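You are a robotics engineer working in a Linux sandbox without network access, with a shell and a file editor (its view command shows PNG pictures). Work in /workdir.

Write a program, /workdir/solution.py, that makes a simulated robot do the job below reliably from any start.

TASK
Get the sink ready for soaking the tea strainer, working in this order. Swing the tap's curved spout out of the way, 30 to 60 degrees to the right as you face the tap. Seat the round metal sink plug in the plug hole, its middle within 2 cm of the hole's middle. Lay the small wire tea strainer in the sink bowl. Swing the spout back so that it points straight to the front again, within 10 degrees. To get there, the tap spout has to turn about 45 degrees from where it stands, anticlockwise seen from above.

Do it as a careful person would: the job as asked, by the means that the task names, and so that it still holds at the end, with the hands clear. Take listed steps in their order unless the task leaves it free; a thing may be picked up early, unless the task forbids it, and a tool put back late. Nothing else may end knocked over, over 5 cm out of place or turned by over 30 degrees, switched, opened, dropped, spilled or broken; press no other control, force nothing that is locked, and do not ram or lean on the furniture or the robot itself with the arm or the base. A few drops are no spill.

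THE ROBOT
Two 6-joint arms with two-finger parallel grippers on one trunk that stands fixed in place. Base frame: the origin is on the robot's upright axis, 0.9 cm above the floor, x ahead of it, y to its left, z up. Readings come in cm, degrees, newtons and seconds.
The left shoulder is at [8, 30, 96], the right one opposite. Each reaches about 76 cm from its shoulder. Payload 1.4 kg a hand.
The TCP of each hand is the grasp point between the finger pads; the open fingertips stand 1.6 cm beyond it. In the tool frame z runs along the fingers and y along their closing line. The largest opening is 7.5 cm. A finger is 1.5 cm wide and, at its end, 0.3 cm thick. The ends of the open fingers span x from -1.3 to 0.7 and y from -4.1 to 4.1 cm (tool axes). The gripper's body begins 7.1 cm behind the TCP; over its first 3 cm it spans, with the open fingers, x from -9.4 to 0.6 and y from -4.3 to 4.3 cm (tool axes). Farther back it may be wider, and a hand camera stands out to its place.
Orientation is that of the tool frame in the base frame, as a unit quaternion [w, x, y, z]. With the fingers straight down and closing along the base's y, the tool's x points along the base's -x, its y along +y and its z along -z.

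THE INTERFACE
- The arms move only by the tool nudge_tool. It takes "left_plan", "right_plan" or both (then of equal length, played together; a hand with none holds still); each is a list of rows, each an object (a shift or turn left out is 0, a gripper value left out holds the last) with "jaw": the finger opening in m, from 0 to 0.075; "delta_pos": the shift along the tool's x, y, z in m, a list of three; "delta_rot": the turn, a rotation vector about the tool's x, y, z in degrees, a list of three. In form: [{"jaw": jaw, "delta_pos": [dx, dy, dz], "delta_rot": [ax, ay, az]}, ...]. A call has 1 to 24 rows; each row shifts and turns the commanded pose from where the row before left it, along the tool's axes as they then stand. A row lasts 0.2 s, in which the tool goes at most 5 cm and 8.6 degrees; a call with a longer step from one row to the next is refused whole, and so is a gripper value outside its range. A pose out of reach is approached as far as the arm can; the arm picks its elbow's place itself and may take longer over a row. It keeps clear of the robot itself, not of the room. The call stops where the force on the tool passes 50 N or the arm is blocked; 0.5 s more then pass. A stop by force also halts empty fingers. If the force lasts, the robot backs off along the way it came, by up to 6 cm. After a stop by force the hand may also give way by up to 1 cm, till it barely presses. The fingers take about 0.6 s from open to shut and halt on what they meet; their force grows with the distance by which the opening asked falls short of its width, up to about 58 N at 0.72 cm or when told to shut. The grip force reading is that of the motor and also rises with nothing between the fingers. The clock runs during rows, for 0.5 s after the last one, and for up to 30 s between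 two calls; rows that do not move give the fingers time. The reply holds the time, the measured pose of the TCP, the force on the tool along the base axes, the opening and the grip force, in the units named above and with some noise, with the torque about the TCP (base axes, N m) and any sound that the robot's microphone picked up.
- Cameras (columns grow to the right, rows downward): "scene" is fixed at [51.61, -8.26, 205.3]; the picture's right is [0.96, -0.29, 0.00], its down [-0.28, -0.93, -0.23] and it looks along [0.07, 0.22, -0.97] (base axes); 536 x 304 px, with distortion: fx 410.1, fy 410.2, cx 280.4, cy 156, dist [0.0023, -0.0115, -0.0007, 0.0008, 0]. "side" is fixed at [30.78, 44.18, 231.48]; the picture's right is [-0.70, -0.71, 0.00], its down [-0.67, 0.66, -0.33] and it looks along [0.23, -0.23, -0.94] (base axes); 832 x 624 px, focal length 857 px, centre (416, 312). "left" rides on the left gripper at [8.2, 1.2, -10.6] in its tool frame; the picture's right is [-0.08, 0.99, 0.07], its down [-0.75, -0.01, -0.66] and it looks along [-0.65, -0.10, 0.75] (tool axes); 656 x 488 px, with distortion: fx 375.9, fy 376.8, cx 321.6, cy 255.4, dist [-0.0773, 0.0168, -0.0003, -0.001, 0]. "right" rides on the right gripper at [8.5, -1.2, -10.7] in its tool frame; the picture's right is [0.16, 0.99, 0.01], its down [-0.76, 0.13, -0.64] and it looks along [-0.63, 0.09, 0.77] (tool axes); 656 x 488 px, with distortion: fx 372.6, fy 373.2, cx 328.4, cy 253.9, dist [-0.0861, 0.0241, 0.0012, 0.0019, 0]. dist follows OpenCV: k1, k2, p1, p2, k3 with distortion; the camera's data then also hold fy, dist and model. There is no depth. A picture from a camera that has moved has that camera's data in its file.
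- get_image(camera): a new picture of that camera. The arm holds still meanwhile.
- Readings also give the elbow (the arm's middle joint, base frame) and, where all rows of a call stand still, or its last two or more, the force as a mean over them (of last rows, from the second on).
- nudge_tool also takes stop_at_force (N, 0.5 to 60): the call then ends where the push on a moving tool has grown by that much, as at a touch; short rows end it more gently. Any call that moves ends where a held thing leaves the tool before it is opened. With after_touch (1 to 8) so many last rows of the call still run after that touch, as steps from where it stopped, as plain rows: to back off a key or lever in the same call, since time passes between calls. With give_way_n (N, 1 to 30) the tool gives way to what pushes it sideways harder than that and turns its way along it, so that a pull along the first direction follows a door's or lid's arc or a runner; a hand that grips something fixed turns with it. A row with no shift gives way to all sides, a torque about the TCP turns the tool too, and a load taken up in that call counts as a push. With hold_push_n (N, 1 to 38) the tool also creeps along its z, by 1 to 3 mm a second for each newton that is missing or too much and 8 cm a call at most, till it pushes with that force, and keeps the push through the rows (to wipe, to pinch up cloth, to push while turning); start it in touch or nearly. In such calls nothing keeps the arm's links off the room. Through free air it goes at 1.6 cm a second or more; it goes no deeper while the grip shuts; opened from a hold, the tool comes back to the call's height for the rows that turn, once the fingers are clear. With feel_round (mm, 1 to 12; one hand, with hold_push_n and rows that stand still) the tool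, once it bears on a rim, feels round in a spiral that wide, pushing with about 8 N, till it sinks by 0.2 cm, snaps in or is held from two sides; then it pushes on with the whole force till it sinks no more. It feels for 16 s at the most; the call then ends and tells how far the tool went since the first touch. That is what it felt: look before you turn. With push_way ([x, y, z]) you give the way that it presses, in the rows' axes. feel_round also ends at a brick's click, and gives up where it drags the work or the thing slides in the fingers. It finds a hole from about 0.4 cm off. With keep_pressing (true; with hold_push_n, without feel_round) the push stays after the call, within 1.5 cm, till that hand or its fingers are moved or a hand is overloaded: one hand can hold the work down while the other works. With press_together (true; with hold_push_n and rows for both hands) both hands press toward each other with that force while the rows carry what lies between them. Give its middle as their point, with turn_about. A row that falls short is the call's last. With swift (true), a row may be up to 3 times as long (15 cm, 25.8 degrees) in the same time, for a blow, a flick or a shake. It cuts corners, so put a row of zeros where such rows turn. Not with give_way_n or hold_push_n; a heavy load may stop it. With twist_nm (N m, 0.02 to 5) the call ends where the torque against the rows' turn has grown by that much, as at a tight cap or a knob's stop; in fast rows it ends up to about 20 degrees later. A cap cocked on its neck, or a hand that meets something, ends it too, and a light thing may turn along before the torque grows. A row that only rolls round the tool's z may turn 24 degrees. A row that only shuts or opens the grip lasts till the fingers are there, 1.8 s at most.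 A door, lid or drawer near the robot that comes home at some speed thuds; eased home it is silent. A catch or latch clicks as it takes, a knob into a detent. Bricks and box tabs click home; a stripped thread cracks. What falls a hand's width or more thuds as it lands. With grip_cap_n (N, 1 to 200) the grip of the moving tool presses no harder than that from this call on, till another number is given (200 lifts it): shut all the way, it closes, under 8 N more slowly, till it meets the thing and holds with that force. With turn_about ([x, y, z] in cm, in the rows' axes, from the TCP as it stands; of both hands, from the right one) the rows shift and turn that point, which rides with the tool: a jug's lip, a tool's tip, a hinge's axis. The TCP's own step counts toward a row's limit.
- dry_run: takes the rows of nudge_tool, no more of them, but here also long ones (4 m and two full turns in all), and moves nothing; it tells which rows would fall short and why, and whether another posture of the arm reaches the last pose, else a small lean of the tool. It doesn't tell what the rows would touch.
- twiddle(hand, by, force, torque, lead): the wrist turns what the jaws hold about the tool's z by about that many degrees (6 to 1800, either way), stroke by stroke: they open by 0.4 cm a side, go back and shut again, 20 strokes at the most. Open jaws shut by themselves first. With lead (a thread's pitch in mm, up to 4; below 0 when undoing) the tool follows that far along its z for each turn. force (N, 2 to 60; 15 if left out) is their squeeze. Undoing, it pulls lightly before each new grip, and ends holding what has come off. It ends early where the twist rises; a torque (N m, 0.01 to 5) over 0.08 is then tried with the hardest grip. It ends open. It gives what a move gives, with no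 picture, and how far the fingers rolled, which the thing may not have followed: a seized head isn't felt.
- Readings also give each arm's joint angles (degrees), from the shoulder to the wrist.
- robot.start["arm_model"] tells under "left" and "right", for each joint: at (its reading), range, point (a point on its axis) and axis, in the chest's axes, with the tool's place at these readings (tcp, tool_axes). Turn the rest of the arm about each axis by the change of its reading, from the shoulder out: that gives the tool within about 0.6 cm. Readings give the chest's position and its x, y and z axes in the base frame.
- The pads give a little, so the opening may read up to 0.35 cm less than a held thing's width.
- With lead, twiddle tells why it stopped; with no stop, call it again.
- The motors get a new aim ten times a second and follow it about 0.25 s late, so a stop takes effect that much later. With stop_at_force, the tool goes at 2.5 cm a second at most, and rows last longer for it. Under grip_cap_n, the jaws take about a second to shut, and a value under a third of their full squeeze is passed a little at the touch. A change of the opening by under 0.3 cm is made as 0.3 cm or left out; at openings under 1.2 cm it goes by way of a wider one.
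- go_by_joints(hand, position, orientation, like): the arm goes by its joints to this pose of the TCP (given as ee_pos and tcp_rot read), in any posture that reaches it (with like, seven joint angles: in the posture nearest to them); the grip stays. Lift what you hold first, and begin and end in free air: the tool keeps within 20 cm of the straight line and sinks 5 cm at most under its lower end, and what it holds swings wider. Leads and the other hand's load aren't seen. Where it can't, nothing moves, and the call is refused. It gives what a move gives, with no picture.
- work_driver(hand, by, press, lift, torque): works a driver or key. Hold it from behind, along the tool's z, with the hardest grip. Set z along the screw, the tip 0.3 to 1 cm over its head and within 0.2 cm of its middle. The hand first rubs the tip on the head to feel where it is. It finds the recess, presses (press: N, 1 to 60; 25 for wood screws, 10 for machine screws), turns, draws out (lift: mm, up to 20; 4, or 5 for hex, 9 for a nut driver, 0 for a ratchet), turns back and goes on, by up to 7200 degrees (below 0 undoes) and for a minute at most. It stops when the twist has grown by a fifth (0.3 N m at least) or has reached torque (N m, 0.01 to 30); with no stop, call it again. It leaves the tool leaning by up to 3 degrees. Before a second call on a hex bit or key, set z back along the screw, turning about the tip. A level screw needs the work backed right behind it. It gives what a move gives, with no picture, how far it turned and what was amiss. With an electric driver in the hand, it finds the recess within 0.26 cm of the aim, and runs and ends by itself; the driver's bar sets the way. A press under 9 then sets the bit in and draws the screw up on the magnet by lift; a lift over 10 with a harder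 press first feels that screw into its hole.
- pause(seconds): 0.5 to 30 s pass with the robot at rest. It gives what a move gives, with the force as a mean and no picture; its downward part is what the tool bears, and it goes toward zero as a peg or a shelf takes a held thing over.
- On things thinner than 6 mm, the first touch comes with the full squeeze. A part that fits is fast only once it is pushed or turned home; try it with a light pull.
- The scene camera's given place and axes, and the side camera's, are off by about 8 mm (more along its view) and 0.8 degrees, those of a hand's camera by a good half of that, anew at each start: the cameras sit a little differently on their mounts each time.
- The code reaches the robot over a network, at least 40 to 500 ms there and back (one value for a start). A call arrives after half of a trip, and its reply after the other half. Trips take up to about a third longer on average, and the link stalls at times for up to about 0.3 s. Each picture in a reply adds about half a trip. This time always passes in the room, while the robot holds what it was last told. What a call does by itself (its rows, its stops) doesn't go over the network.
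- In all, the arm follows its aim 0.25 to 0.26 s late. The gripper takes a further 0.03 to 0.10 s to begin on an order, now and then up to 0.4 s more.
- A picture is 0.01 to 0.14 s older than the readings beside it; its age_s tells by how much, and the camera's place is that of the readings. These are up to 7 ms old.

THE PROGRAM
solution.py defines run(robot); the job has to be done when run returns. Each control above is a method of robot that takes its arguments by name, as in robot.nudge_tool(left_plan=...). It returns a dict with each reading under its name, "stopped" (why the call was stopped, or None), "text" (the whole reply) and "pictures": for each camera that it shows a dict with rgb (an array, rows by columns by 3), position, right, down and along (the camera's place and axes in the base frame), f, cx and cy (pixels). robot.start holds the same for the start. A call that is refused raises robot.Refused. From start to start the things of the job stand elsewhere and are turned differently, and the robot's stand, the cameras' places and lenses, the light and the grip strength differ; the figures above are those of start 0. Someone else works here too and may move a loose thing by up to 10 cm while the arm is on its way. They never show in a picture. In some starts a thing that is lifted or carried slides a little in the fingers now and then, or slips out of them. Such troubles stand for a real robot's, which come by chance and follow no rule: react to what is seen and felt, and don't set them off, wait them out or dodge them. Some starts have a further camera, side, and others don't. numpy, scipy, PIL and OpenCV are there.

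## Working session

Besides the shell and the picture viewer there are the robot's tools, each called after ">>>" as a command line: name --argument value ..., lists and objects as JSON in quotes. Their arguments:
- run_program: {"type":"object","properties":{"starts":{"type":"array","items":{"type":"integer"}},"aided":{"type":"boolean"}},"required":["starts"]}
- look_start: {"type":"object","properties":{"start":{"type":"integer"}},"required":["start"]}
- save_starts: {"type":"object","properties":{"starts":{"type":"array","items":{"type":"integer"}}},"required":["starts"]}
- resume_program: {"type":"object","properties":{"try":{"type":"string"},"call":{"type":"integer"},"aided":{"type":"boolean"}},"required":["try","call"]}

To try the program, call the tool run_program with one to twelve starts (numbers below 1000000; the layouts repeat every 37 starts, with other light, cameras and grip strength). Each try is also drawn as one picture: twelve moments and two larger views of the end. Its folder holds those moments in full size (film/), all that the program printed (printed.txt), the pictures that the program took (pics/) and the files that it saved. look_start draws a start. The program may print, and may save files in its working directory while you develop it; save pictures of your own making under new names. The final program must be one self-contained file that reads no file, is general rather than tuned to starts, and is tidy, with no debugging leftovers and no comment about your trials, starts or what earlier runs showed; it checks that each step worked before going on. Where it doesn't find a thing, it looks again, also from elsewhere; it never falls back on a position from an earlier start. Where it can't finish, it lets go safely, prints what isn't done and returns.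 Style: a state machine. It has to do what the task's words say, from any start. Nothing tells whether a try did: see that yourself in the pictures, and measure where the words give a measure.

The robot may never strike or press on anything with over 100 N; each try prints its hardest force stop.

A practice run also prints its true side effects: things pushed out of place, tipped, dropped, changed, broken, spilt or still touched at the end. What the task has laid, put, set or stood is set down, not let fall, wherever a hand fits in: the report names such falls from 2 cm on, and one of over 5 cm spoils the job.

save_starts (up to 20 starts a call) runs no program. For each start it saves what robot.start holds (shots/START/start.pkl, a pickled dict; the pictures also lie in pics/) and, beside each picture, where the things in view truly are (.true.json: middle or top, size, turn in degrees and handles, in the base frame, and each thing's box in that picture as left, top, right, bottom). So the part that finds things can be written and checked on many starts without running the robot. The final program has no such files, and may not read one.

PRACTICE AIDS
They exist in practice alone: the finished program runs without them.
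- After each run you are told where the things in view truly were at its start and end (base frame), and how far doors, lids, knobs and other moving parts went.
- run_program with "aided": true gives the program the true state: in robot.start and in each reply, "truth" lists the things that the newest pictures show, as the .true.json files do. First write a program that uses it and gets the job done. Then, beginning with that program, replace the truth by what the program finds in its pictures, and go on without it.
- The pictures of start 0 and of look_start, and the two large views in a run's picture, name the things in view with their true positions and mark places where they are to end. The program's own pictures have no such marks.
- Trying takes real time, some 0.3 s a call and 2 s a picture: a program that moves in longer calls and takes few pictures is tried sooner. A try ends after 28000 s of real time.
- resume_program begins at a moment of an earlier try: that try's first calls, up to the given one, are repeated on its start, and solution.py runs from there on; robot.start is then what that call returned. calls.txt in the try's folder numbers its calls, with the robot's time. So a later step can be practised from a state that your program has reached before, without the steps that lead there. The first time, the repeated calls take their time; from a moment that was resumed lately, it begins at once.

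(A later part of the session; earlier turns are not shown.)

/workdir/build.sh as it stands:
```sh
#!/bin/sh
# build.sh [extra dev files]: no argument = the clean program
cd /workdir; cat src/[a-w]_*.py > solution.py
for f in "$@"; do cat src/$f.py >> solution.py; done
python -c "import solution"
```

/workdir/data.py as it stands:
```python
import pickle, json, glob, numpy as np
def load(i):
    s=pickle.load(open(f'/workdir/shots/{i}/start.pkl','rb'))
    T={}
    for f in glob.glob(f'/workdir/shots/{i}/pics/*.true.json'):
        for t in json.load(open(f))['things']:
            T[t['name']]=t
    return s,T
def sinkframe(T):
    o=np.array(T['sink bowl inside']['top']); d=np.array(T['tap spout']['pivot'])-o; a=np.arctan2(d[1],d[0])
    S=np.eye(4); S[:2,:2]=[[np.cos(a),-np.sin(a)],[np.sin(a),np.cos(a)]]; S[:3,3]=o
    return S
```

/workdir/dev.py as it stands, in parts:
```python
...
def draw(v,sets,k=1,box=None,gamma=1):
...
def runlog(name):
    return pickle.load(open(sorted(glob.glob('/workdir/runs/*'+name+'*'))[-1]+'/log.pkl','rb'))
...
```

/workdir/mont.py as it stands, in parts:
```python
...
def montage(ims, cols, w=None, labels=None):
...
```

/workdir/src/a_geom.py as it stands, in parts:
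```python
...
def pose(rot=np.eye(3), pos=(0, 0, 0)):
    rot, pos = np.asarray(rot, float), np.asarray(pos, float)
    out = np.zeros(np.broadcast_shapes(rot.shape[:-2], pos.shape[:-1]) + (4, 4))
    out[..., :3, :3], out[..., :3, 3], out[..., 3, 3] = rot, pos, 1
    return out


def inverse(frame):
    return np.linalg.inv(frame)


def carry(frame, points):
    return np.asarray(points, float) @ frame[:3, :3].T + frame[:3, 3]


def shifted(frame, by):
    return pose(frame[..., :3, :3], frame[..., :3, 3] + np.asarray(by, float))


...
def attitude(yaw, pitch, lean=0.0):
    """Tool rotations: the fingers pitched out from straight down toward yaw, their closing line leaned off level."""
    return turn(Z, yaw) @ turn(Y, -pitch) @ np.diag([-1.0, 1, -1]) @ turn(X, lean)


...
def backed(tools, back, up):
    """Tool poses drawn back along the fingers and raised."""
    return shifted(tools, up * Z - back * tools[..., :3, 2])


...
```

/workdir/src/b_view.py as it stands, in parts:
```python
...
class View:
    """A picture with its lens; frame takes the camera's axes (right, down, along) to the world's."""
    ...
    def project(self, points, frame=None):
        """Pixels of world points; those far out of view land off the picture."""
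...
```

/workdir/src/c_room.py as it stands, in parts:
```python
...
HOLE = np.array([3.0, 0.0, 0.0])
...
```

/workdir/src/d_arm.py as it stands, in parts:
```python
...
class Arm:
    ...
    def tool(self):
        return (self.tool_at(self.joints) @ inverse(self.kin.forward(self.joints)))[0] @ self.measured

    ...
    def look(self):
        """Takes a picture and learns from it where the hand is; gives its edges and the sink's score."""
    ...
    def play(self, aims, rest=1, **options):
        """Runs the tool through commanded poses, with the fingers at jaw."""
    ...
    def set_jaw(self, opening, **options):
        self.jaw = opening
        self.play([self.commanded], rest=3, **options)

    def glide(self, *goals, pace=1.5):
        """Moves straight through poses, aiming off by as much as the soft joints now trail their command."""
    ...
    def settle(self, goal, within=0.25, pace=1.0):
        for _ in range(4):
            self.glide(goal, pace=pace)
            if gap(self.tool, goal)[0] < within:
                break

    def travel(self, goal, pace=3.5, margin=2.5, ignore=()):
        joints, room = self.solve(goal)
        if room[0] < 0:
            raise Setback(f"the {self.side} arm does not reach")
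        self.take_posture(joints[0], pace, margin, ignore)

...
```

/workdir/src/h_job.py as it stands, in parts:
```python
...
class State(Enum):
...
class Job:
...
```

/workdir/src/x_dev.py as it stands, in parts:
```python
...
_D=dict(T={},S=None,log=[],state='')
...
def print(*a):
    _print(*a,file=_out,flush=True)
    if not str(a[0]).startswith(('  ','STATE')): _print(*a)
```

>>> run_program --starts '[21,5,24]' --aided true

```text
start 21: the program ran to its end; ended at 194 s after 90 calls; force stops 0; side effects: none; picture: runs/008_start21/film.png
truly, at the start (base frame, cm): tap spout middle [77.1, 13.6, 118.2], turned to 0.0 degrees (shut 0.0, open 60.0); plug middle [62.6, 12.6, 75.3], turned -91.0 degrees; kitchen sink plug hole top [64.4, 13.8, 74.0], turned -91.0 degrees; tea strainer middle [55.3, -19.0, 93.3], turned -154.0 degrees; sink bowl inside top [61.4, 13.9, 74.0], turned -91.0 degrees; sponge middle [40.2, -34.8, 92.6]; dish brush middle [56.2, -44.9, 92.9], turned 12.0 degrees; dish cloth middle [49.1, -73.8, 91.0], its own corners [[32.8, -58.7, 91.1], [34.0, -89.0, 91.1], [64.4, -88.3, 91.1], [63.2, -58.1, 91.1]], 100% lying open; top sink unit drawer middle [52.8, -63.9, 78.6], slid to 0.0 (shut 0.0, open 47.5)
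truly, at the end (base frame, cm): tap spout middle [77.1, 13.0, 118.2], turned to 4.1 degrees (shut 0.0, open 60.0); plug middle [64.6, 13.8, 75.6], turned -53.0 degrees; kitchen sink plug hole top [64.4, 13.8, 74.0], turned -91.0 degrees; tea strainer middle [52.6, 12.2, 76.3], turned -112.0 degrees; sink bowl inside top [61.4, 13.9, 74.0], turned -91.0 degrees; sponge middle [40.2, -34.8, 92.6]; dish brush middle [56.2, -44.9, 92.9], turned 12.0 degrees; dish cloth middle [49.1, -73.8, 91.0], its own corners [[32.8, -58.7, 91.1], [34.0, -89.0, 91.1], [64.4, -88.3, 91.1], [63.2, -58.1, 91.1]], 100% lying open; top sink unit drawer middle [52.8, -63.9, 78.6], slid to 0.0 (shut 0.0, open 47.5)
truly, parts that move: tap spout turns from 0 (shut) to 60 (open) degrees: 0 at the start, 0 to 45.1 on the way, 4.1 at the end; top sink unit drawer slides from 0 (shut) to 475 (open) mm: 0 at the start, 0 to 0 on the way, 0 at the end; tap lever turns from 0 (shut) to 40 (open) degrees: 0 at the start, 0 to 0 on the way, 0 at the end
Done.

start 5: the program ran to its end; ended at 161 s after 78 calls; force stops 0; side effects: none; picture: runs/008_start5/film.png
truly, at the start (base frame, cm): tap spout middle [40.6, 86.4, 119.0], turned to 0.0 degrees (shut 0.0, open 60.0); plug middle [22.3, 82.3, 76.1], turned -57.0 degrees; kitchen sink plug hole top [32.5, 76.6, 74.8], turned -39.0 degrees; tea strainer middle [50.6, 40.8, 94.2], turned -117.0 degrees; sink bowl inside top [30.6, 74.2, 74.8], turned -39.0 degrees; sponge middle [58.8, 30.8, 93.4]; dish brush middle [69.8, 26.3, 93.8], turned 70.0 degrees
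truly, at the end (base frame, cm): tap spout middle [40.7, 86.3, 119.0], turned to 1.5 degrees (shut 0.0, open 60.0); plug middle [32.4, 76.4, 76.3], turned -54.0 degrees; kitchen sink plug hole top [32.5, 76.6, 74.8], turned -39.0 degrees; tea strainer middle [37.4, 66.1, 77.2], turned -159.0 degrees; sink bowl inside top [30.6, 74.2, 74.8], turned -39.0 degrees; sponge middle [58.8, 30.8, 93.4]; dish brush middle [69.8, 26.3, 93.8], turned 70.0 degrees
truly, parts that move: tap spout turns from 0 (shut) to 60 (open) degrees: 0 at the start, 0 to 43.2 on the way, 1.5 at the end; tap lever turns from 0 (shut) to 40 (open) degrees: 0 at the start, 0 to 0 on the way, 0 at the end; left sink unit sink cupboard door turns from 0 (shut) to 94 (open) degrees: 0 at the start, 0 to 0 on the way, 0 at the end; top sink unit drawer slides from 0 (shut) to 475 (open) mm: 0 at the start, 0 to 0 on the way, 0 at the end; right sink unit sink cupboard door turns from 0 (shut) to 94 (open) degrees: 0 at the start, 0 to 0 on the way, 0 at the end
Done.

start 24: the program ran to its end; ended at 147 s after 72 calls; force stops 0; side effects: sink sink drain1 plug stands propped on something; picture: runs/008_start24/film.png
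truly, at the start (base frame, cm): tap spout middle [75.2, -60.5, 118.1], turned to 0.0 degrees (shut 0.0, open 60.0); plug middle [59.8, -61.1, 75.2], turned 9.0 degrees; kitchen sink plug hole top [67.3, -50.5, 73.8], turned -142.0 degrees; tea strainer middle [41.1, -74.5, 93.2], turned 129.0 degrees; sink bowl inside top [65.4, -48.2, 73.8], turned -142.0 degrees; sponge middle [20.0, -59.9, 92.5]
truly, at the end (base frame, cm): tap spout middle [75.0, -60.6, 118.1], turned to 1.4 degrees (shut 0.0, open 60.0); plug middle [67.3, -50.6, 75.4], turned 33.0 degrees; kitchen sink plug hole top [67.3, -50.5, 73.8], turned -142.0 degrees; tea strainer middle [56.1, -56.2, 76.2], turned 149.0 degrees; sink bowl inside top [65.4, -48.2, 73.8], turned -142.0 degrees; sponge middle [20.0, -59.9, 92.5]
truly, parts that move: tap spout turns from 0 (shut) to 60 (open) degrees: 0 at the start, -0.6 to 48.8 on the way, 1.4 at the end; tap lever turns from 0 (shut) to 40 (open) degrees: 0 at the start, 0 to 0 on the way, 0 at the end; right sink unit sink cupboard door turns from 0 (shut) to 94 (open) degrees: 0 at the start, 0 to 0 on the way, 0 at the end
Done.
```

```bash
cd /workdir; sed -n '/STATE find_plug/,$p' runs/008_start24/trace.txt | cut -c1-200; ls runs/008_start24 runs/008_start24/film runs/008_start24/pics | head -80
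```

```text
STATE find_plug
     travel r t39 [-5.9 -9.8 26.8] y-52 p-25 l32 lag [ 0.1 -0.2 -0.4] F [-10.   8.  -4.] w 7.5 0.1 cl6.4 
   look 3 0.82 [-5.7 -9.8 26.7] y-52 p-25 l32
   FOUND plug 0.60 [  6.1 -12.5  -0.1] truth (array([  6.6, -12.4,   0.1]), 0)
     travel r t42 [  3.7 -12.4  24.4] y-33 p9 l38 lag [ 0.3 -0.2 -0.5] F [-5.  3. -1.] w 7.5 0.1 cl4.2 
   look 4 0.78 [  3.5 -12.1  24.2] y-33 p9 l38
   FOUND plug 0.82 [  6.8 -12.4  -0.2] truth (array([  6.6, -12.4,   0.1]), 0)
STATE seat_plug
   plan left inf 
   plan right 1.7 [  6.8 -12.4   2.4] y12 p36 l0
     travel r t46 [  4.6 -13.    9.3] y12 p36 l0 lag [ 0.2 -0.  -0.5] F [-4.  3.  0.] w 4.5 0.1 cl3.8 
   look 5 0.78 [  4.5 -12.9   9.3] y12 p36 l1
   FOUND plug 0.66 [  6.6 -12.4   0. ] truth (array([  6.6, -12.4,   0.1]), 0)
     settle r t49 [  6.1 -12.5   4.9] y12 p36 l-0 lag [ 0.   0.  -0.5] F [-8.  4.  1.] w 4.5 0.0 cl4.3 
     settle r t50 [  6.4 -12.4   2.4] y12 p35 l-0 lag [ 0.1 -0.1 -0.4] F [-14.   7.   2.] w 4.5 0.1 cl4.4 
     settle r t51 [  6.9 -12.3   2.6] y12 p36 l-0 lag [-0.1  0.  -0.3] F [ 2. -0.  1.] w 4.5 0.0 cl4.4 
     settle r t52 [  6.8 -12.3   2.5] y12 p36 l-0 lag [-0.2  0.1 -0.1] F [ 2. -1. -0.] w 4.5 0.1 cl4.4 
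     settle r t53 [  6.7 -12.4   2.5] y12 p36 l0 lag [-0.3  0.2  0. ] F [ 8. -4. -1.] w 4.5 0.1 cl4.4 
     set_jaw r t55 [  6.4 -12.5   2.7] y12 p36 l0 lag [-0.1  0.  -0.2] F [ 7. -3.  1.] w 1.99 27.6 cl4.2 
     glide r t57 [  5.7 -12.7   3.1] y12 p34 l-0 lag [ 0.7 -0.3  1.8] F [ 3. -1. -3.] w 1.99 27.7 cl4.1 
     travel r t59 [ 2.9 -0.5  5.2] y35 p40 l-0 lag [ 0.3  0.3 -0. ] F [-1.  1.  0.] w 1.99 27.6 cl5.6 
   look 6 0.63 [ 2.9 -0.5  5.1] y35 p40 l-1
     settle r t61 [ 3.  -0.1  4. ] y36 p40 l0 lag [ 0.2  0.3 -0.1] F [ 1. -0.  0.] w 1.99 27.4 cl5.0 
     settle r t62 [ 2.9 -0.1  3. ] y36 p40 l0 lag [ 0.2  0.3 -0.3] F [ 1. -1.  0.] w 1.99 27.3 cl4.6 
     set_jaw r t64 [ 2.9 -0.1  3. ] y36 p40 l-0 lag [ 0.2  0.3 -0.3] F [-5.  2.  1.] w 4.49 0.0 cl4.6 
     glide r t66 [ 1.7 -0.9  6.3] y36 p40 l-0 lag [-0.   0.3  0.7] F [ 7. -3. -1.] w 4.49 0.1 cl6.4 
STATE find_plug
     travel r t68 [ 6.6 -3.3 17.2] y73 p31 l-38 lag [0.1 0.2 0.8] F [-0. -1. -2.] w 4.49 0.1 cl6.4 
   look 7 0.41 [ 6.5 -3.3 17.3] y73 p31 l-38
   FOUND plug 0.60 [ 3.2 -0.1  0. ] truth (array([ 3.1, -0. ,  0.3]), 3)
STATE find_strainer
     travel r t74 [-10.5 -27.2  45.3] y120 p-40 l-32 lag [-0.4 -0.2  0.2] F [ 3. -0.  4.] w 4.49 0.1 cl16.4 
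   look 8 0.76 [-10.5 -26.7  45.6] y120 p-39 l-33
   FOUND str 0.63 (array([  5. , -35.4,  20.2]), np.float64(-180.0)) truth (array([  5.5, -35.4,  19.7]), 181, 0)
     travel r t77 [ -3.9 -25.6  34.7] y105 p-18 l-32 lag [ 0.2 -0.3 -0.4] F [-2.  2. -1.] w 4.49 0.0 cl12.9 
   look 9 0.79 [ -4.  -25.6  34.4] y105 p-18 l-32
   FOUND str 0.81 (array([  5.1, -35.3,  20.1]), np.float64(-179.0)) truth (array([  5.5, -35.4,  19.7]), 181, 0)
STATE lay_strainer
   plan left inf 
   plan right 1.4 [  6.5 -35.3  19.8] y1 p35 l0
     travel r t83 [  4.5 -35.2  26.7] y1 p36 l-0 lag [-0.1 -0.1 -0.5] F [ 0. -1.  1.] w 4.49 0.1 cl6.8 
   look 10 0.77 [  4.4 -35.   26.3] y1 p35 l0
   FOUND fit 0.83 (array([  5.1, -35.3,  19.9]), np.float64(-180.0)) truth (array([  5.5, -35.4,  19.7]), 181, 0)
     settle r t85 [  5.8 -35.3  21.9] y0 p34 l0 lag [ 0.  -0.3 -0.7] F [-2.  3. -0.] w 4.49 0.2 cl4.7 
     settle r t87 [  6.7 -35.4  19.6] y0 p35 l-0 lag [ 0.  -0.1 -0.8] F [-0. -0.  2.] w 4.49 0.0 cl2.5 
     set_jaw r t89 [  6.7 -35.4  19.1] y-0 p35 l0 lag [ 0.  -0.1 -0.4] F [-5.  6.  1.] w 1.73 26.1 cl2.2 
     glide r t91 [  6.7 -35.4  21.6] y-0 p35 l0 lag [-0.1 -0.1 -0.4] F [-5.  6. -2.] w 1.73 25.8 cl4.5 
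     travel r t99 [  1.8 -12.2   5.7] y19 p35 l0 lag [-0.1  0.3 -0.9] F [ 0. -0.  1.] w 1.73 26.3 cl2.8 
   look 11 0.40 [  1.7 -12.4   5.8] y19 p35 l0
     settle r t101 [  1.4 -12.1   3.3] y20 p34 l0 lag [ 0.   0.3 -0.7] F [-8.  4.  3.] w 1.73 26.0 cl2.8 
     settle r t102 [  1.2 -12.    2.1] y20 p34 l0 lag [ 0.2  0.2 -0.5] F [-5.  2.  2.] w 1.73 26.1 cl3.0 
     settle r t103 [  1.5 -12.    2.2] y20 p35 l0 lag [ 0.2  0.2 -0.4] F [-2.  1.  1.] w 1.73 26.5 cl3.0 
     set_jaw r t105 [  1.5 -11.9   2.2] y20 p35 l0 lag [ 0.1  0.2 -0.4] F [-3.  2.  1.] w 4.53 0.0 cl2.4 
     glide r t106 [  0.5 -12.3   5.8] y20 p35 l0 lag [-0.   0.3  0.6] F [ 6. -3. -1.] w 4.53 0.0 cl2.6 
STATE find_strainer
     travel r t110 [ -0.4 -12.   17.3] y108 p-8 l-24 lag [-0.1  0.  -0.3] F [-6.  2. -1.] w 4.53 0.0 cl8.9 
   look 12 0.67 [ -0.3 -11.6  17.3] y108 p-7 l-24
   FOUND str 0.64 (array([  0.6, -12.3,   3. ]), np.float64(-161.0)) truth (array([  0.5, -12.3,   2.7]), 201, 3)
STATE check_plug
     travel r t113 [ 2.4 -0.3 16.3] y98 p7 l-43 lag [ 0.1  0.  -0.7] F [-2. -2.  1.] w 4.53 0.1 cl9.5 
   look 13 0.50 [ 2.5 -0.6 16.2] y98 p7 l-43
   FOUND plug 0.68 [ 3.3 -0.1  0.5] truth (array([ 3.1, -0. ,  0.3]), 3)
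STATE swing_back
     travel r t118 [  0.8 -20.7  40.9] y102 p12 l-46 lag [-0.2 -0.   0.8] F [-1.  1. -3.] w 4.53 0.1 cl9.6 
   look 14 0.82 [  0.7 -20.3  41. ] y102 p12 l-46
   FOUND spout 0.20 48.5 truth 44.2
     travel r t122 [  6.7 -18.8  40.3] y48 p90 l-0 lag [-0.1 -0.1 -0.2] F [ 2. -2.  1.] w 7.5 0.1 cl7.6 
     settle r t124 [  8.5 -17.1  40.2] y49 p91 l-0 lag [ 0.4 -0.  -0.3] F [-4.  4. -3.] w 7.5 0.0 cl5.3 
     settle r t126 [ 11.4 -13.7  40.2] y48 p90 l-0 lag [ 0.3  0.1 -0.5] F [-3.  3. -1.] w 7.5 0.0 cl1.6 
     set_jaw r t131 [ 11.4 -13.6  40.2] y48 p90 l0 lag [ 0.2 -0.  -0.5] F [-2.  2. -0.] w 2.21 16.8 cl1.6 
     glide r t135 [ 5.2 -0.4 40.1] y0 p90 l1 lag [ 0.4  0.2 -0.5] F [-7. -0.  0.] w 2.21 16.8 cl12.0 
     settle r t136 [ 5.2 -0.4 40.1] y0 p90 l1 lag [ 0.4  0.2 -0.5] F [-5.  1. -0.] w 2.21 16.6 cl11.9 
     set_jaw r t138 [ 5.2 -0.5 40.1] y0 p90 l1 lag [ 0.5  0.2 -0.6] F [-1. -1. -1.] w 7.5 0.1 cl1.7 
     glide r t140 [-1.4  0.2 38.8] y2 p89 l-2 lag [-0.2  0.2  0.8] F [ 5. -1.  1.] w 7.5 0.0 cl7.0 
STATE swing_back
     travel r t142 [-13.9  -4.2  41.4] y5 p49 l13 lag [-0.5 -0.   0.6] F [3. 0. 1.] w 7.5 0.1 cl16.4 
   look 15 0.96 [-14.   -4.   41.5] y5 p49 l12
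   FOUND spout 0.31 1.0 truth 1.4
      r t147 [-41.1 -12.5  14.7] y50 p0 l3 lag [-0.2 -0.1  0.1] F [ 3.  1. -0.] w 7.5 0.1 cl2.7 
Done.
runs/008_start24:
calls.txt
film
film.png
log.pkl
pics
printed.txt
solution.py
trace.txt

runs/008_start24/film:
00_0s.png
01_9s.png
02_24s.png
03_35s.png
04_49s.png
05_61s.png
06_74s.png
07_89s.png
08_102s.png
09_118s.png
10_135s.png
11_147s.png

runs/008_start24/pics:
000_left.json
000_left.png
000_right.json
000_right.png
000_scene.json
000_scene.png
000_side.json
000_side.png
001_scene.json
001_scene.png
002_side.json
002_side.png
005_right.json
005_right.png
007_right.json
007_right.png
021_right.json
021_right.png
023_right.json
023_right.png
026_right.json
026_right.png
028_right.json
028_right.png
039_right.json
039_right.png
047_right.json
047_right.png
050_right.json
050_right.png
052_right.json
052_right.png
055_right.json
055_right.png
064_right.json
064_right.png
073_right.json
073_right.png
075_right.json
075_right.png
078_right.json
078_right.png
091_right.json
091_right.png
```

View /workdir/runs/008_start24/film.png

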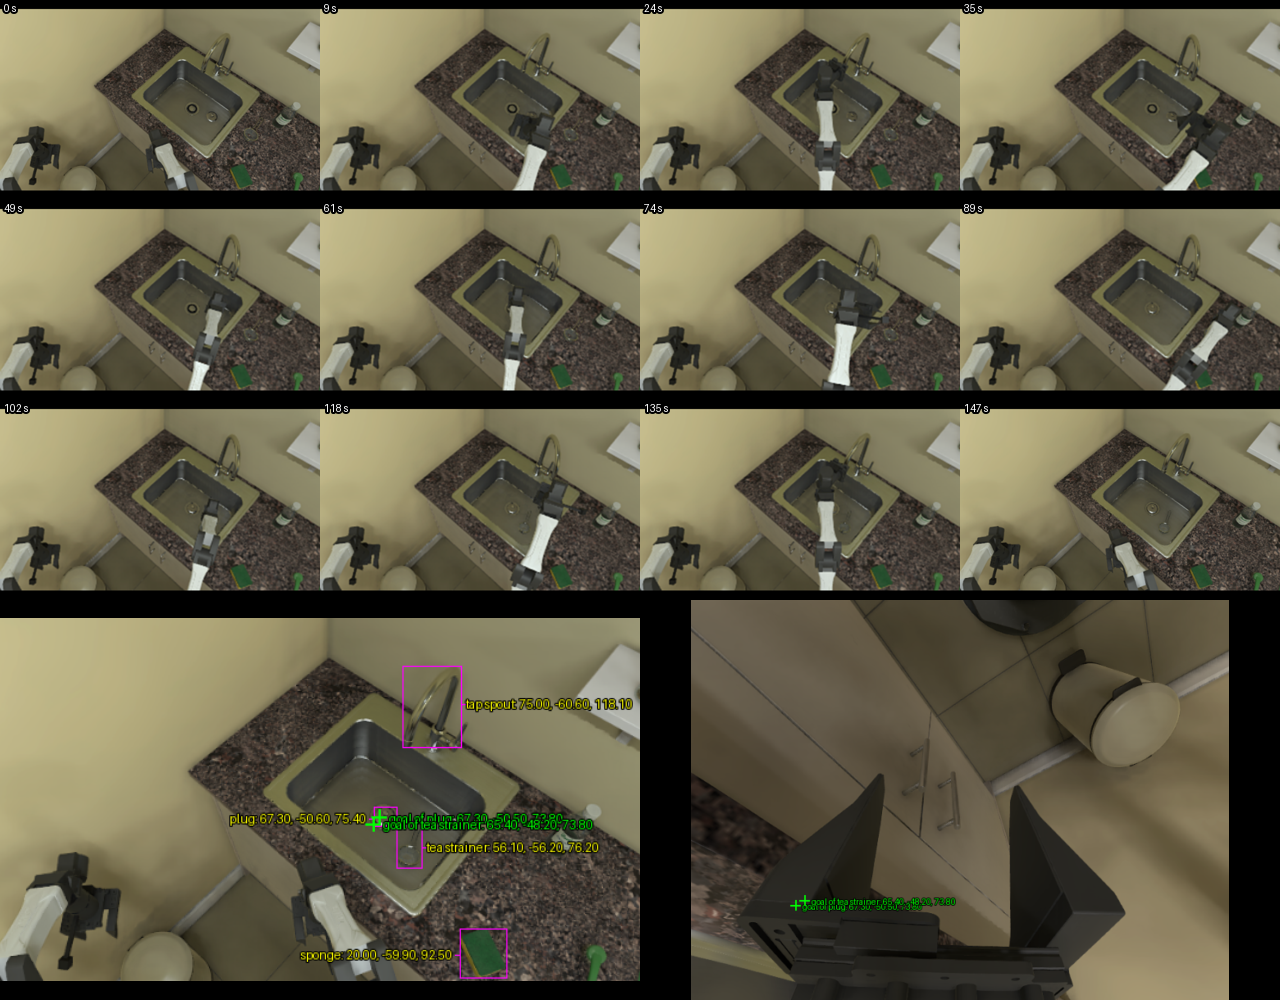

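```bash
cd /workdir && cat > t15.py <<'E'
from dev import *
ims=[]
for r in ('007_start21','008_start21','008_start5','008_start24'):
    L=runlog(r); last=None
    for i,l in enumerate(L):
        p=l['T'].get('plug')
        if p and (p['centre'],p['tilt'])!=last:
            last=(p['centre'],p['tilt']); print(r,i,{k:v for k,v in p.items() if k not in('box','name')},carry(inverse(l['S']),p['centre']))
print(L[0]['T']['kitchen sink plug hole'])
for i in (4,5,6,7,13):
    l=L[i]; v=View(l['pic']); v.frame=l['true']@l['cam']
    c=v.project(carry(inverse(l['S']),l['T']['plug']['centre'])); ims.append(draw(v,[],3,(*(c-70),*(c+70)),0.7))
l=L[4]; v=View(l['pic']); v.frame=l['true']@l['cam'];c=v.project(HOLE); ims.append(draw(v,[],3,(*(c-70),*(c+70)),0.7))
cv2.imwrite('tmp/m.png',montage(ims,3))
E
python t15.py; cat mont.py
```

```text
007_start21 0 {'centre': [62.6, 12.6, 75.3], 'size': [6.8, 6.8, 2.7], 'yaw': -91.0, 'tilt': 0, 'foot_top_z': [74.0, 76.7], 'handles': [[62.6, 12.6, 76.2]]} [ 1.23 -1.27  1.3 ]
007_start21 6 {'centre': [63.9, 14.3, 76.6], 'size': [6.8, 6.8, 2.7], 'yaw': -39.0, 'tilt': 2, 'foot_top_z': [75.1, 78.1], 'handles': [[63.9, 14.3, 77.5]]} [2.49 0.45 2.6 ]
007_start21 7 {'centre': [64.3, 13.8, 75.6], 'size': [6.8, 6.8, 2.7], 'yaw': -39.0, 'tilt': 1, 'foot_top_z': [74.2, 77.0], 'handles': [[64.3, 13.8, 76.5]]} [ 2.9  -0.04  1.6 ]
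008_start21 0 {'centre': [62.6, 12.6, 75.3], 'size': [6.8, 6.8, 2.7], 'yaw': -91.0, 'tilt': 0, 'foot_top_z': [74.0, 76.7], 'handles': [[62.6, 12.6, 76.2]]} [ 1.23 -1.27  1.3 ]
008_start21 6 {'centre': [63.7, 14.4, 76.3], 'size': [6.8, 6.8, 2.7], 'yaw': -53.0, 'tilt': 2, 'foot_top_z': [74.8, 77.8], 'handles': [[63.8, 14.4, 77.2]]} [2.29 0.55 2.3 ]
008_start21 7 {'centre': [64.6, 13.8, 75.6], 'size': [6.8, 6.8, 2.7], 'yaw': -53.0, 'tilt': 0, 'foot_top_z': [74.2, 76.9], 'handles': [[64.6, 13.8, 76.5]]} [ 3.2  -0.03  1.6 ]
008_start5 0 {'centre': [22.3, 82.3, 76.1], 'size': [6.8, 6.8, 2.7], 'yaw': -57.0, 'tilt': 0, 'foot_top_z': [74.8, 77.5], 'handles': [[22.3, 82.3, 77.0]]} [ 1.01 11.55  1.3 ]
008_start5 6 {'centre': [31.8, 76.2, 78.0], 'size': [6.8, 6.8, 2.7], 'yaw': -54.0, 'tilt': 2, 'foot_top_z': [76.5, 79.4], 'handles': [[31.9, 76.2, 78.9]]} [2.31 0.34 3.2 ]
008_start5 7 {'centre': [32.4, 76.4, 76.3], 'size': [6.8, 6.8, 2.7], 'yaw': -54.0, 'tilt': 0, 'foot_top_z': [75.0, 77.7], 'handles': [[32.4, 76.4, 77.2]]} [2.84 0.   1.5 ]
008_start24 0 {'centre': [59.8, -61.1, 75.2], 'size': [6.8, 6.8, 2.7], 'yaw': 9.0, 'tilt': 0, 'foot_top_z': [73.8, 76.5], 'handles': [[59.8, -61.1, 76.1]]} [  6.62 -12.41   1.4 ]
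008_start24 6 {'centre': [67.0, -50.9, 77.8], 'size': [6.8, 6.8, 2.7], 'yaw': 33.0, 'tilt': 4, 'foot_top_z': [76.1, 79.5], 'handles': [[67.0, -50.9, 78.7]]} [ 3.11 -0.42  4.  ]
008_start24 7 {'centre': [67.3, -50.6, 75.4], 'size': [6.8, 6.8, 2.7], 'yaw': 33.0, 'tilt': 3, 'foot_top_z': [73.8, 77.0], 'handles': [[67.3, -50.6, 76.3]]} [ 3.06 -0.    1.6 ]
{'name': 'kitchen sink plug hole', 'top': [67.3, -50.5, 73.8], 'size': [2.4, 2.4], 'yaw': -142.0}
import sys, cv2, numpy as np
def montage(ims, cols, w=None, labels=None):
    w = w or max(i.shape[1] for i in ims)
    ims=[cv2.resize(i,(w,int(i.shape[0]*w/i.shape[1])),interpolation=cv2.INTER_AREA if w<i.shape[1] else cv2.INTER_CUBIC) for i in ims]
    h=max(i.shape[0] for i in ims)
    rows=(len(ims)+cols-1)//cols
    out=np.zeros((rows*h,cols*w,3),np.uint8)
    for k,i in enumerate(ims):
        if i.ndim==2: i=cv2.cvtColor(i,cv2.COLOR_GRAY2BGR)
        i=i.copy()
        if labels: cv2.putText(i,str(labels[k]),(5,20),0,0.6,(0,0,255),2)
        r,c=divmod(k,cols); out[r*h:r*h+i.shape[0],c*w:c*w+w]=i
    return out
if __name__=='__main__':
    out,cols,w=sys.argv[1],int(sys.argv[2]),int(sys.argv[3])
    fs=sys.argv[4:]
    cv2.imwrite(out,montage([cv2.imread(f) for f in fs],cols,w,[f[-24:] for f in fs]))
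```

View /workdir/tmp/m.png

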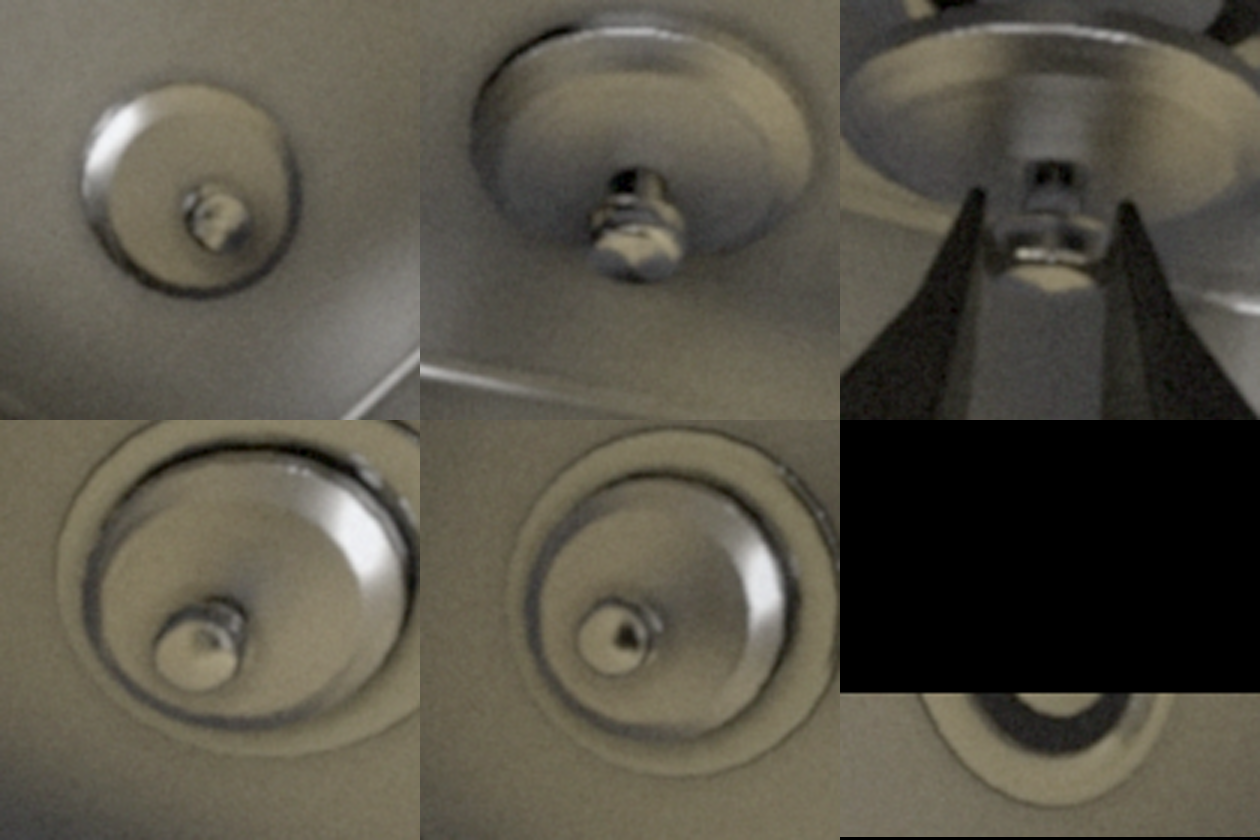

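```bash
cd /workdir && cat > src/x3.py <<'E'

def _pl(tag):
    p=_D['T']['plug']; print('  PLUG',tag,carry(inverse(_D['S']),p['centre']).round(2).tolist(),p['tilt'],p['foot_top_z'])
def _exp(s):
    a=s.arm; R=attitude(0.0,0.6)
    def P(): return carry(inverse(_D['S']),_D['T']['plug']['centre'])*[1,1,0]
    _pl('placed')
    def press():
        a.jaw=0; t=pose(R,P()+2.8*Z); t=backed(t,1.0,0)
        a.travel(shifted(t,3*Z)); a.settle(shifted(t,1*Z))
        for f in (5,15,30):
            a.play([a.commanded],rest=14,hold_push_n=f,push_way=(-a.tool[2,:3]).tolist()); a.look(); _pl('press %d'%f)
        a.commanded=a.commanded; a.glide(shifted(a.tool,4*Z)); a.look(); _pl('after press')
    def move(to,up):
        a.jaw=4.5; t=pose(R,P()+2.7*Z); a.travel(backed(t,2,2)); a.settle(backed(t,1,1.5)); a.settle(t); a.set_jaw(0,grip_cap_n=30); _pl('gripped')
        for k in range(4): a.play([shifted(a.commanded,0.9*Z)]); _pl('lift')
        t=pose(R,np.array(to)+(2.7+up)*Z); a.glide(shifted(t,2*Z)); a.settle(t,0.2,0.5); _pl('before release'); a.set_jaw(4.5); _pl('released'); a.glide(backed(t,3,3)); a.look(); _pl('left')
    move((3,9,0),0.7); move(HOLE+(0,1.0,0),0.7); move(HOLE+(0,1.6,0),0.7); move(HOLE+(0,2.5,0),0.7); move(HOLE+(0,4,0),0.7); move(HOLE,0.9); press()
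    return State.DONE
Job.find_strainer=_exp
E
./build.sh x_dev x3
```

```text
(no output)
```

>>> run_program --starts '[21]' --aided true

```text
start 21: the program ran to its end; ended at 220 s after 152 calls; force stops 1, the hardest at 79 N; side effects: the hand isn't clear of sink sink drain1 plug; picture: runs/009_start21/film.png
truly, at the start (base frame, cm): tap spout middle [77.1, 13.6, 118.2], turned to 0.0 degrees (shut 0.0, open 60.0); plug middle [62.6, 12.6, 75.3], turned -91.0 degrees; kitchen sink plug hole top [64.4, 13.8, 74.0], turned -91.0 degrees; tea strainer middle [55.3, -19.0, 93.3], turned -154.0 degrees; sink bowl inside top [61.4, 13.9, 74.0], turned -91.0 degrees; sponge middle [40.2, -34.8, 92.6]; dish brush middle [56.2, -44.9, 92.9], turned 12.0 degrees; dish cloth middle [49.1, -73.8, 91.0], its own corners [[32.8, -58.7, 91.1], [34.0, -89.0, 91.1], [64.4, -88.3, 91.1], [63.2, -58.1, 91.1]], 100% lying open; top sink unit drawer middle [52.8, -63.9, 78.6], slid to 0.0 (shut 0.0, open 47.5)
truly, at the end (base frame, cm): tap spout middle [79.2, 8.1, 118.2], turned to 44.4 degrees (shut 0.0, open 60.0); plug middle [68.1, 13.3, 75.3], turned -53.0 degrees; kitchen sink plug hole top [64.4, 13.8, 74.0], turned -91.0 degrees; tea strainer middle [55.3, -19.0, 93.3], turned -154.0 degrees; sink bowl inside top [61.4, 13.9, 74.0], turned -91.0 degrees; sponge middle [40.2, -34.8, 92.6]; tap lever middle [84.8, 7.4, 98.2], turned to 0.0 degrees (shut 0.0, open 40.0); dish brush middle [56.2, -44.9, 92.9], turned 12.0 degrees; dish cloth middle [49.1, -73.8, 91.0], its own corners [[32.8, -58.7, 91.1], [34.0, -89.0, 91.1], [64.4, -88.3, 91.1], [63.2, -58.1, 91.1]], 100% lying open; top sink unit drawer middle [52.8, -63.9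, 78.6], slid to 0.0 (shut 0.0, open 47.5)
truly, parts that move: tap spout turns from 0 (shut) to 60 (open) degrees: 0 at the start, 0 to 44.4 on the way, 44.4 at the end; top sink unit drawer slides from 0 (shut) to 475 (open) mm: 0 at the start, 0 to 0 on the way, 0 at the end; tap lever turns from 0 (shut) to 40 (open) degrees: 0 at the start, 0 to 0 on the way, 0 at the end
CRASH Setback('the left arm was stopped: stopped in row 3 (left hand): the force on the tool passed its limit at 79 N (the readings are from after the stop); the commanded pose is now the measured one')
```

```bash
cd /workdir && sed -n '/PLUG placed/,$p' runs/009_start21/trace.txt | grep -v -e settle -e travel -e look | cut -c1-260
```

```text
  PLUG placed [2.9, 0.06, 1.5] 1 [74.1, 76.9]
     set_jaw l t82 [3.  0.  2.7] y0 p35 l0 lag [ 0.   0.2 -0.6] F [-3.  1.  1.] w 2.0 26.3 cl3.5 
  PLUG gripped [2.9, 0.06, 1.5] 1 [74.0, 76.9]
      l t83 [ 3.  -0.   2.8] y0 p35 l0 lag [0.  0.3 0.2] F [ 3. -1. -3.] w 2.0 26.5 cl3.5 
  PLUG lift [2.9, 0.06, 1.5] 1 [74.0, 76.9]
      l t84 [2.9 0.  2.9] y0 p34 l0 lag [0.1 0.2 1. ] F [ 3. -1. -3.] w 2.0 26.8 cl3.4 
  PLUG lift [2.8, 0.06, 1.5] 1 [74.1, 77.0]
      l t85 [2.2 0.2 3.1] y0 p32 l1 lag [ 0.8 -0.   1.8] F [-6.  2. -1.] w 2.0 26.9 cl2.9 
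  PLUG lift [2.1, 0.24, 1.8] 2 [74.3, 77.3]
      l t86 [2.4 0.2 4.2] y0 p32 l1 lag [ 0.7 -0.   1.6] F [ 6. -2. -4.] w 2.0 26.9 cl3.0 
  PLUG lift [2.2, 0.25, 2.8] 2 [75.2, 78.3]
     glide l t88 [3.2 9.1 5.8] y1 p34 l0 lag [0.5 0.  1.2] F [ 8. -2. -1.] w 2.0 26.6 cl3.7 
  PLUG before release [3.01, 8.97, 1.9] 0 [74.6, 77.3]
     set_jaw l t94 [3.  9.  3.2] y-0 p34 l-0 lag [ 0.3  0.2 -0.1] F [-4.  1.  0.] w 4.5 0.0 cl3.5 
  PLUG released [2.91, 8.86, 1.3] 0 [74.0, 76.7]
     glide l t96 [1.6 9.1 8.2] y0 p34 l0 lag [-0.1  0.1  0.6] F [ 7. -1. -1.] w 4.5 0.1 cl2.1 
  PLUG left [2.91, 8.86, 1.3] 0 [74.0, 76.7]
     set_jaw l t104 [3.2 8.8 2.8] y0 p35 l0 lag [-0.1 -0.1 -0.5] F [-4.  1.  1.] w 2.0 27.1 cl3.7 
  PLUG gripped [3.11, 9.07, 1.3] 0 [74.0, 76.7]
      l t105 [3.1 8.8 2.8] y0 p35 l0 lag [ 0.  -0.1  0.3] F [-2.  0. -1.] w 2.0 26.8 cl3.6 
  PLUG lift [2.91, 9.16, 1.3] 0 [74.0, 76.7]
      l t106 [2.7 8.9 2.9] y0 p34 l0 lag [ 0.4 -0.2  1.1] F [-0.  1. -2.] w 2.0 27.1 cl3.3 
  PLUG lift [2.51, 9.16, 1.4] 1 [73.9, 76.9]
      l t107 [2.4 9.  3.3] y0 p33 l0 lag [ 0.8 -0.2  1.6] F [ 1. -1. -3.] w 2.0 27.1 cl3.0 
  PLUG lift [2.1, 9.25, 1.8] 2 [74.3, 77.3]
      l t108 [2.5 9.  4.3] y0 p33 l0 lag [ 0.7 -0.2  1.5] F [-0.  0. -3.] w 2.0 26.9 cl3.1 
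  PLUG lift [2.2, 9.25, 2.8] 2 [75.3, 78.3]
     glide l t110 [3.4 0.8 7.2] y-1 p36 l-1 lag [ 0.2 -0.2 -0.3] F [-2.  1. -0.] w 2.0 27.3 cl3.7 
  PLUG before release [2.77, 1.46, 1.9] 0 [74.5, 77.3]
     set_jaw l t114 [3.  1.1 3.4] y1 p34 l0 lag [ 0.1 -0.2 -0.4] F [-6.  2.  1.] w 4.5 0.2 cl3.5 
  PLUG released [2.87, 1.36, 1.3] 0 [74.0, 76.7]
     glide l t116 [1.5 0.9 7.9] y0 p34 l0 lag [-0.1 -0.2  0.6] F [ 5. -1. -1.] w 4.5 0.0 cl2.0 
  PLUG left [2.87, 1.36, 1.3] 0 [74.0, 76.7]
     set_jaw l t124 [2.9 1.4 2.9] y0 p35 l0 lag [ 0.   0.1 -0.6] F [-1. -0.  1.] w 2.0 27.3 cl3.5 
  PLUG gripped [2.78, 0.96, 1.4] 0 [74.0, 76.8]
      l t125 [2.9 1.4 2.9] y0 p35 l0 lag [0.1 0.1 0.3] F [ 2. -1.  0.] w 2.0 26.8 cl3.5 
  PLUG lift [2.68, 1.06, 1.4] 0 [74.0, 76.7]
      l t126 [2.6 1.4 3. ] y0 p34 l0 lag [0.4 0.1 1.1] F [-1. -1. -3.] w 2.0 27.3 cl3.3 
  PLUG lift [2.38, 1.05, 1.4] 1 [73.9, 76.9]
      l t127 [2.2 1.6 3.3] y0 p33 l1 lag [ 0.8 -0.1  1.7] F [-4.  0. -3.] w 2.0 27.0 cl3.0 
  PLUG lift [1.87, 1.24, 1.7] 3 [74.1, 77.3]
      l t128 [2.3 1.5 4.3] y-0 p33 l0 lag [ 0.7 -0.1  1.7] F [-0. -0. -3.] w 2.0 26.9 cl3.1 
  PLUG lift [2.08, 1.14, 2.7] 2 [75.1, 78.2]
     glide l t129 [3.1 1.5 5.8] y-0 p34 l0 lag [0.6 0.1 1.3] F [ 3. -2. -2.] w 2.0 27.0 cl3.7 
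  PLUG before release [2.77, 1.36, 2.0] 1 [74.6, 77.4]
     set_jaw l t134 [3.  1.6 3.5] y0 p35 l-0 lag [ 0.   0.1 -0.5] F [-0.  0.  1.] w 4.5 0.0 cl3.7 
  PLUG released [2.87, 1.26, 1.3] 0 [74.0, 76.7]
     glide l t136 [1.5 1.7 7.8] y-0 p34 l0 lag [-0.2 -0.1  0.6] F [ 6. -2. -0.] w 4.5 0.0 cl2.1 
  PLUG left [2.87, 1.26, 1.3] 0 [74.0, 76.7]
     set_jaw l t144 [3.2 1.1 2.9] y-0 p35 l0 lag [-0.   0.  -0.6] F [-7.  2.  0.] w 1.99 27.4 cl3.7 
  PLUG gripped [2.88, 1.06, 1.3] 0 [74.0, 76.7]
      l t145 [3.1 1.1 3. ] y-0 p35 l0 lag [ 0.1 -0.   0.2] F [-2.  0. -1.] w 1.99 27.0 cl3.6 
  PLUG lift [2.78, 1.06, 1.3] 0 [74.0, 76.7]
      l t146 [2.8 1.2 3.1] y-0 p34 l0 lag [ 0.3 -0.1  1. ] F [ 1.  0. -2.] w 1.99 26.7 cl3.4 
  PLUG lift [2.48, 1.15, 1.4] 1 [74.0, 76.8]
      l t147 [2.4 1.3 3.4] y-0 p33 l1 lag [ 0.7 -0.2  1.6] F [ 1. -1. -3.] w 1.99 27.3 cl3.1 
  PLUG lift [2.07, 1.34, 1.7] 2 [74.1, 77.2]
      l t148 [2.5 1.4 4.3] y-0 p33 l1 lag [ 0.6 -0.2  1.6] F [-0.  0. -4.] w 1.99 27.7 cl3.1 
  PLUG lift [2.07, 1.34, 2.6] 2 [75.1, 78.1]
     glide l t149 [3.2 2.2 5.9] y-0 p35 l0 lag [0.4 0.1 1.1] F [ 7. -2. -2.] w 1.99 27.1 cl3.7 
  PLUG before release [2.65, 2.26, 1.7] 1 [74.3, 77.1]
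     set_jaw l t155 [3.  2.5 3.2] y0 p34 l-0 lag [ 0.2  0.1 -0.2] F [-8.  2.  1.] w 4.49 0.1 cl3.5 
  PLUG released [2.55, 2.25, 1.3] 0 [74.0, 76.7]
     glide l t157 [1.6 2.6 8.1] y-0 p34 l-0 lag [-0.1  0.   0.5] F [ 6. -1.  0.] w 4.49 0.0 cl2.1 
  PLUG left [2.55, 2.25, 1.3] 0 [74.0, 76.7]
     set_jaw l t165 [2.8 2.2 2.8] y-0 p35 l0 lag [-0.1  0.  -0.5] F [-2.  1.  1.] w 2.0 26.9 cl3.3 
  PLUG gripped [2.55, 2.15, 1.3] 0 [74.0, 76.7]
      l t166 [2.8 2.2 2.9] y-0 p35 l0 lag [-0.1  0.   0.3] F [-1. -1. -1.] w 2.0 26.7 cl3.3 
  PLUG lift [2.55, 2.15, 1.3] 0 [74.0, 76.7]
      l t167 [2.4 2.3 3. ] y-0 p34 l0 lag [ 0.3 -0.1  1.1] F [-1.  0. -2.] w 2.0 27.6 cl3.0 
  PLUG lift [2.15, 2.25, 1.4] 1 [73.9, 76.9]
      l t168 [2.  2.3 3.3] y-0 p32 l1 lag [ 0.7 -0.2  1.7] F [ 2. -1. -3.] w 2.0 27.1 cl2.7 
  PLUG lift [1.65, 2.34, 1.6] 2 [74.1, 77.2]
      l t169 [2.2 2.3 4.4] y-0 p33 l1 lag [ 0.5 -0.2  1.5] F [ 3. -2. -3.] w 2.0 27.1 cl2.9 
  PLUG lift [1.85, 2.34, 2.8] 2 [75.3, 78.3]
     glide l t170 [2.8 3.9 5.4] y0 p34 l0 lag [ 0.7 -0.   1.5] F [ 1. -1. -2.] w 2.0 27.2 cl3.4 
  PLUG before release [2.82, 3.66, 2.0] 0 [74.7, 77.4]
     set_jaw l t175 [2.9 3.9 3.4] y-0 p35 l-0 lag [ 0.1  0.2 -0.4] F [-7.  1.  0.] w 4.5 0.1 cl3.5 
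  PLUG released [2.82, 3.86, 1.3] 0 [74.0, 76.7]
     glide l t177 [1.5 4.1 7.9] y-0 p34 l-0 lag [-0.1  0.1  0.6] F [ 6. -2. -1.] w 4.5 0.2 cl2.1 
  PLUG left [2.82, 3.86, 1.3] 0 [74.0, 76.7]
     set_jaw l t184 [2.9 3.8 2.9] y-0 p35 l0 lag [ 0.1  0.1 -0.5] F [-4.  2.  2.] w 2.0 26.8 cl3.5 
  PLUG gripped [2.82, 3.76, 1.3] 0 [74.0, 76.7]
      l t185 [2.9 3.8 2.9] y0 p34 l0 lag [0.1 0.1 0.3] F [ 2.  0. -1.] w 2.0 27.2 cl3.5 
  PLUG lift [2.82, 3.86, 1.3] 0 [74.0, 76.7]
      l t186 [2.5 3.9 3. ] y0 p33 l1 lag [ 0.5 -0.   1.2] F [-1.  1. -2.] w 2.0 26.8 cl3.2 
  PLUG lift [2.32, 3.95, 1.4] 1 [73.9, 76.9]
      l t187 [2.2 4.  3.4] y0 p32 l1 lag [ 0.7 -0.2  1.7] F [-0. -1. -2.] w 2.0 27.2 cl3.0 
  PLUG lift [2.02, 3.94, 1.8] 2 [74.2, 77.3]
      l t188 [2.3 4.  4.3] y0 p32 l1 lag [ 0.6 -0.1  1.6] F [ 0.  0. -3.] w 2.0 26.7 cl3.1 
  PLUG lift [2.12, 3.95, 2.7] 2 [75.2, 78.3]
     glide l t190 [ 3.4 -0.   7.7] y-0 p36 l-1 lag [ 0.1 -0.1 -0.4] F [-8.  3.  1.] w 2.0 27.2 cl3.9 
  PLUG before release [2.8, 0.16, 1.8] 0 [74.5, 77.2]
     set_jaw l t197 [2.9 0.  3.4] y0 p34 l0 lag [ 0.3 -0.3  0.2] F [-4.  2. -1.] w 4.5 0.1 cl3.5 
  PLUG released [2.8, 0.16, 1.4] 0 [74.0, 76.7]
     glide l t198 [ 1.4 -0.1  8.5] y0 p34 l0 lag [ 0.1 -0.2  0.9] F [12. -3. -1.] w 4.5 0.1 cl2.1 
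  PLUG left [2.8, 0.16, 1.4] 0 [74.0, 76.7]
      l t208 [2.6 0.1 4.1] y-0 p35 l-0 lag [-0.2  0.2  0.1] F [-4.  2.  6.] w 0.0 30.0 cl3.2 
  PLUG press 5 [2.8, 0.16, 1.3] 0 [74.0, 76.7]
      l t212 [ 6.6 -1.3  4. ] y-0 p45 l-3 lag [-4.1  1.3  0.4] F [-6.  2. 10.] w 0.0 29.3 cl3.9 
  PLUG press 15 [7.22, -0.95, 1.3] 0 [74.0, 76.7]
      l t216 [ 9.6 -2.3  1.5] y-1 p55 l-6 lag [-7.   2.4  3. ] F [-3. -1. 16.] w 0.0 29.5 cl-1.5 
  PLUG press 30 [6.71, -0.46, 1.3] 0 [74.0, 76.7]
     glide l t218 [10.7 -3.   1.8] y-4 p57 l-9 lag [-0.6  0.9  6.7] F [-4.  3. 27.] w 0.0 30.1 cl-2.0 
  PLUG after press [6.71, -0.46, 1.3] 0 [74.0, 76.7]
      l t220 [10.9 -3.7  1.8] y-6 p56 l-11 lag [0. 0. 0.] F [10. -2.  2.] w 0.0 0.1 cl-1.4 stopped in row 3 (left hand): the force on the tool passed its limit at 79 N (the readings are from after the stop); the commanded pose is now the measured one stops so 
  Traceback (most recent call last):
  File "solution.py", line 1371, in run
    try: _run(_R(robot))
         ~~~~^^^^^^^^^^^
  File "solution.py", line 1308, in run
    Job(robot).run()
    ~~~~~~~~~~~~~~^^
  File "solution.py", line 1084, in run
    self.park()
    ~~~~~~~~~^^
  File "solution.py", line 1169, in park
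    self.arm.take_posture(self.arm.home)
    ~~~~~~~~~~~~~~~~~~~~~^^^^^^^^^^^^^^^
  File "solution.py", line 665, in take_posture
    self.play(aims + [way[-1]])
    ~~~~~~~~~^^^^^^^^^^^^^^^^^^
  File "solution.py", line 1331, in g
    try: r=f(*a,**k); return r
           ~^^^^^^^^
  File "solution.py", line 626, in play
    raise Setback(f"the {self.side} arm was stopped: {reply['stopped']}")
<run_path>.Setback: the left arm was stopped: stopped in row 3 (left hand): the force on the tool passed its limit at 79 N (the readings are from after the stop); the commanded pose is now the measured one

CRASH Setback('the left arm was stopped: stopped in row 3 (left hand): the force on the tool passed its limit at 79 N (the readings are from after the stop); the commanded pose is now the measured one')
```

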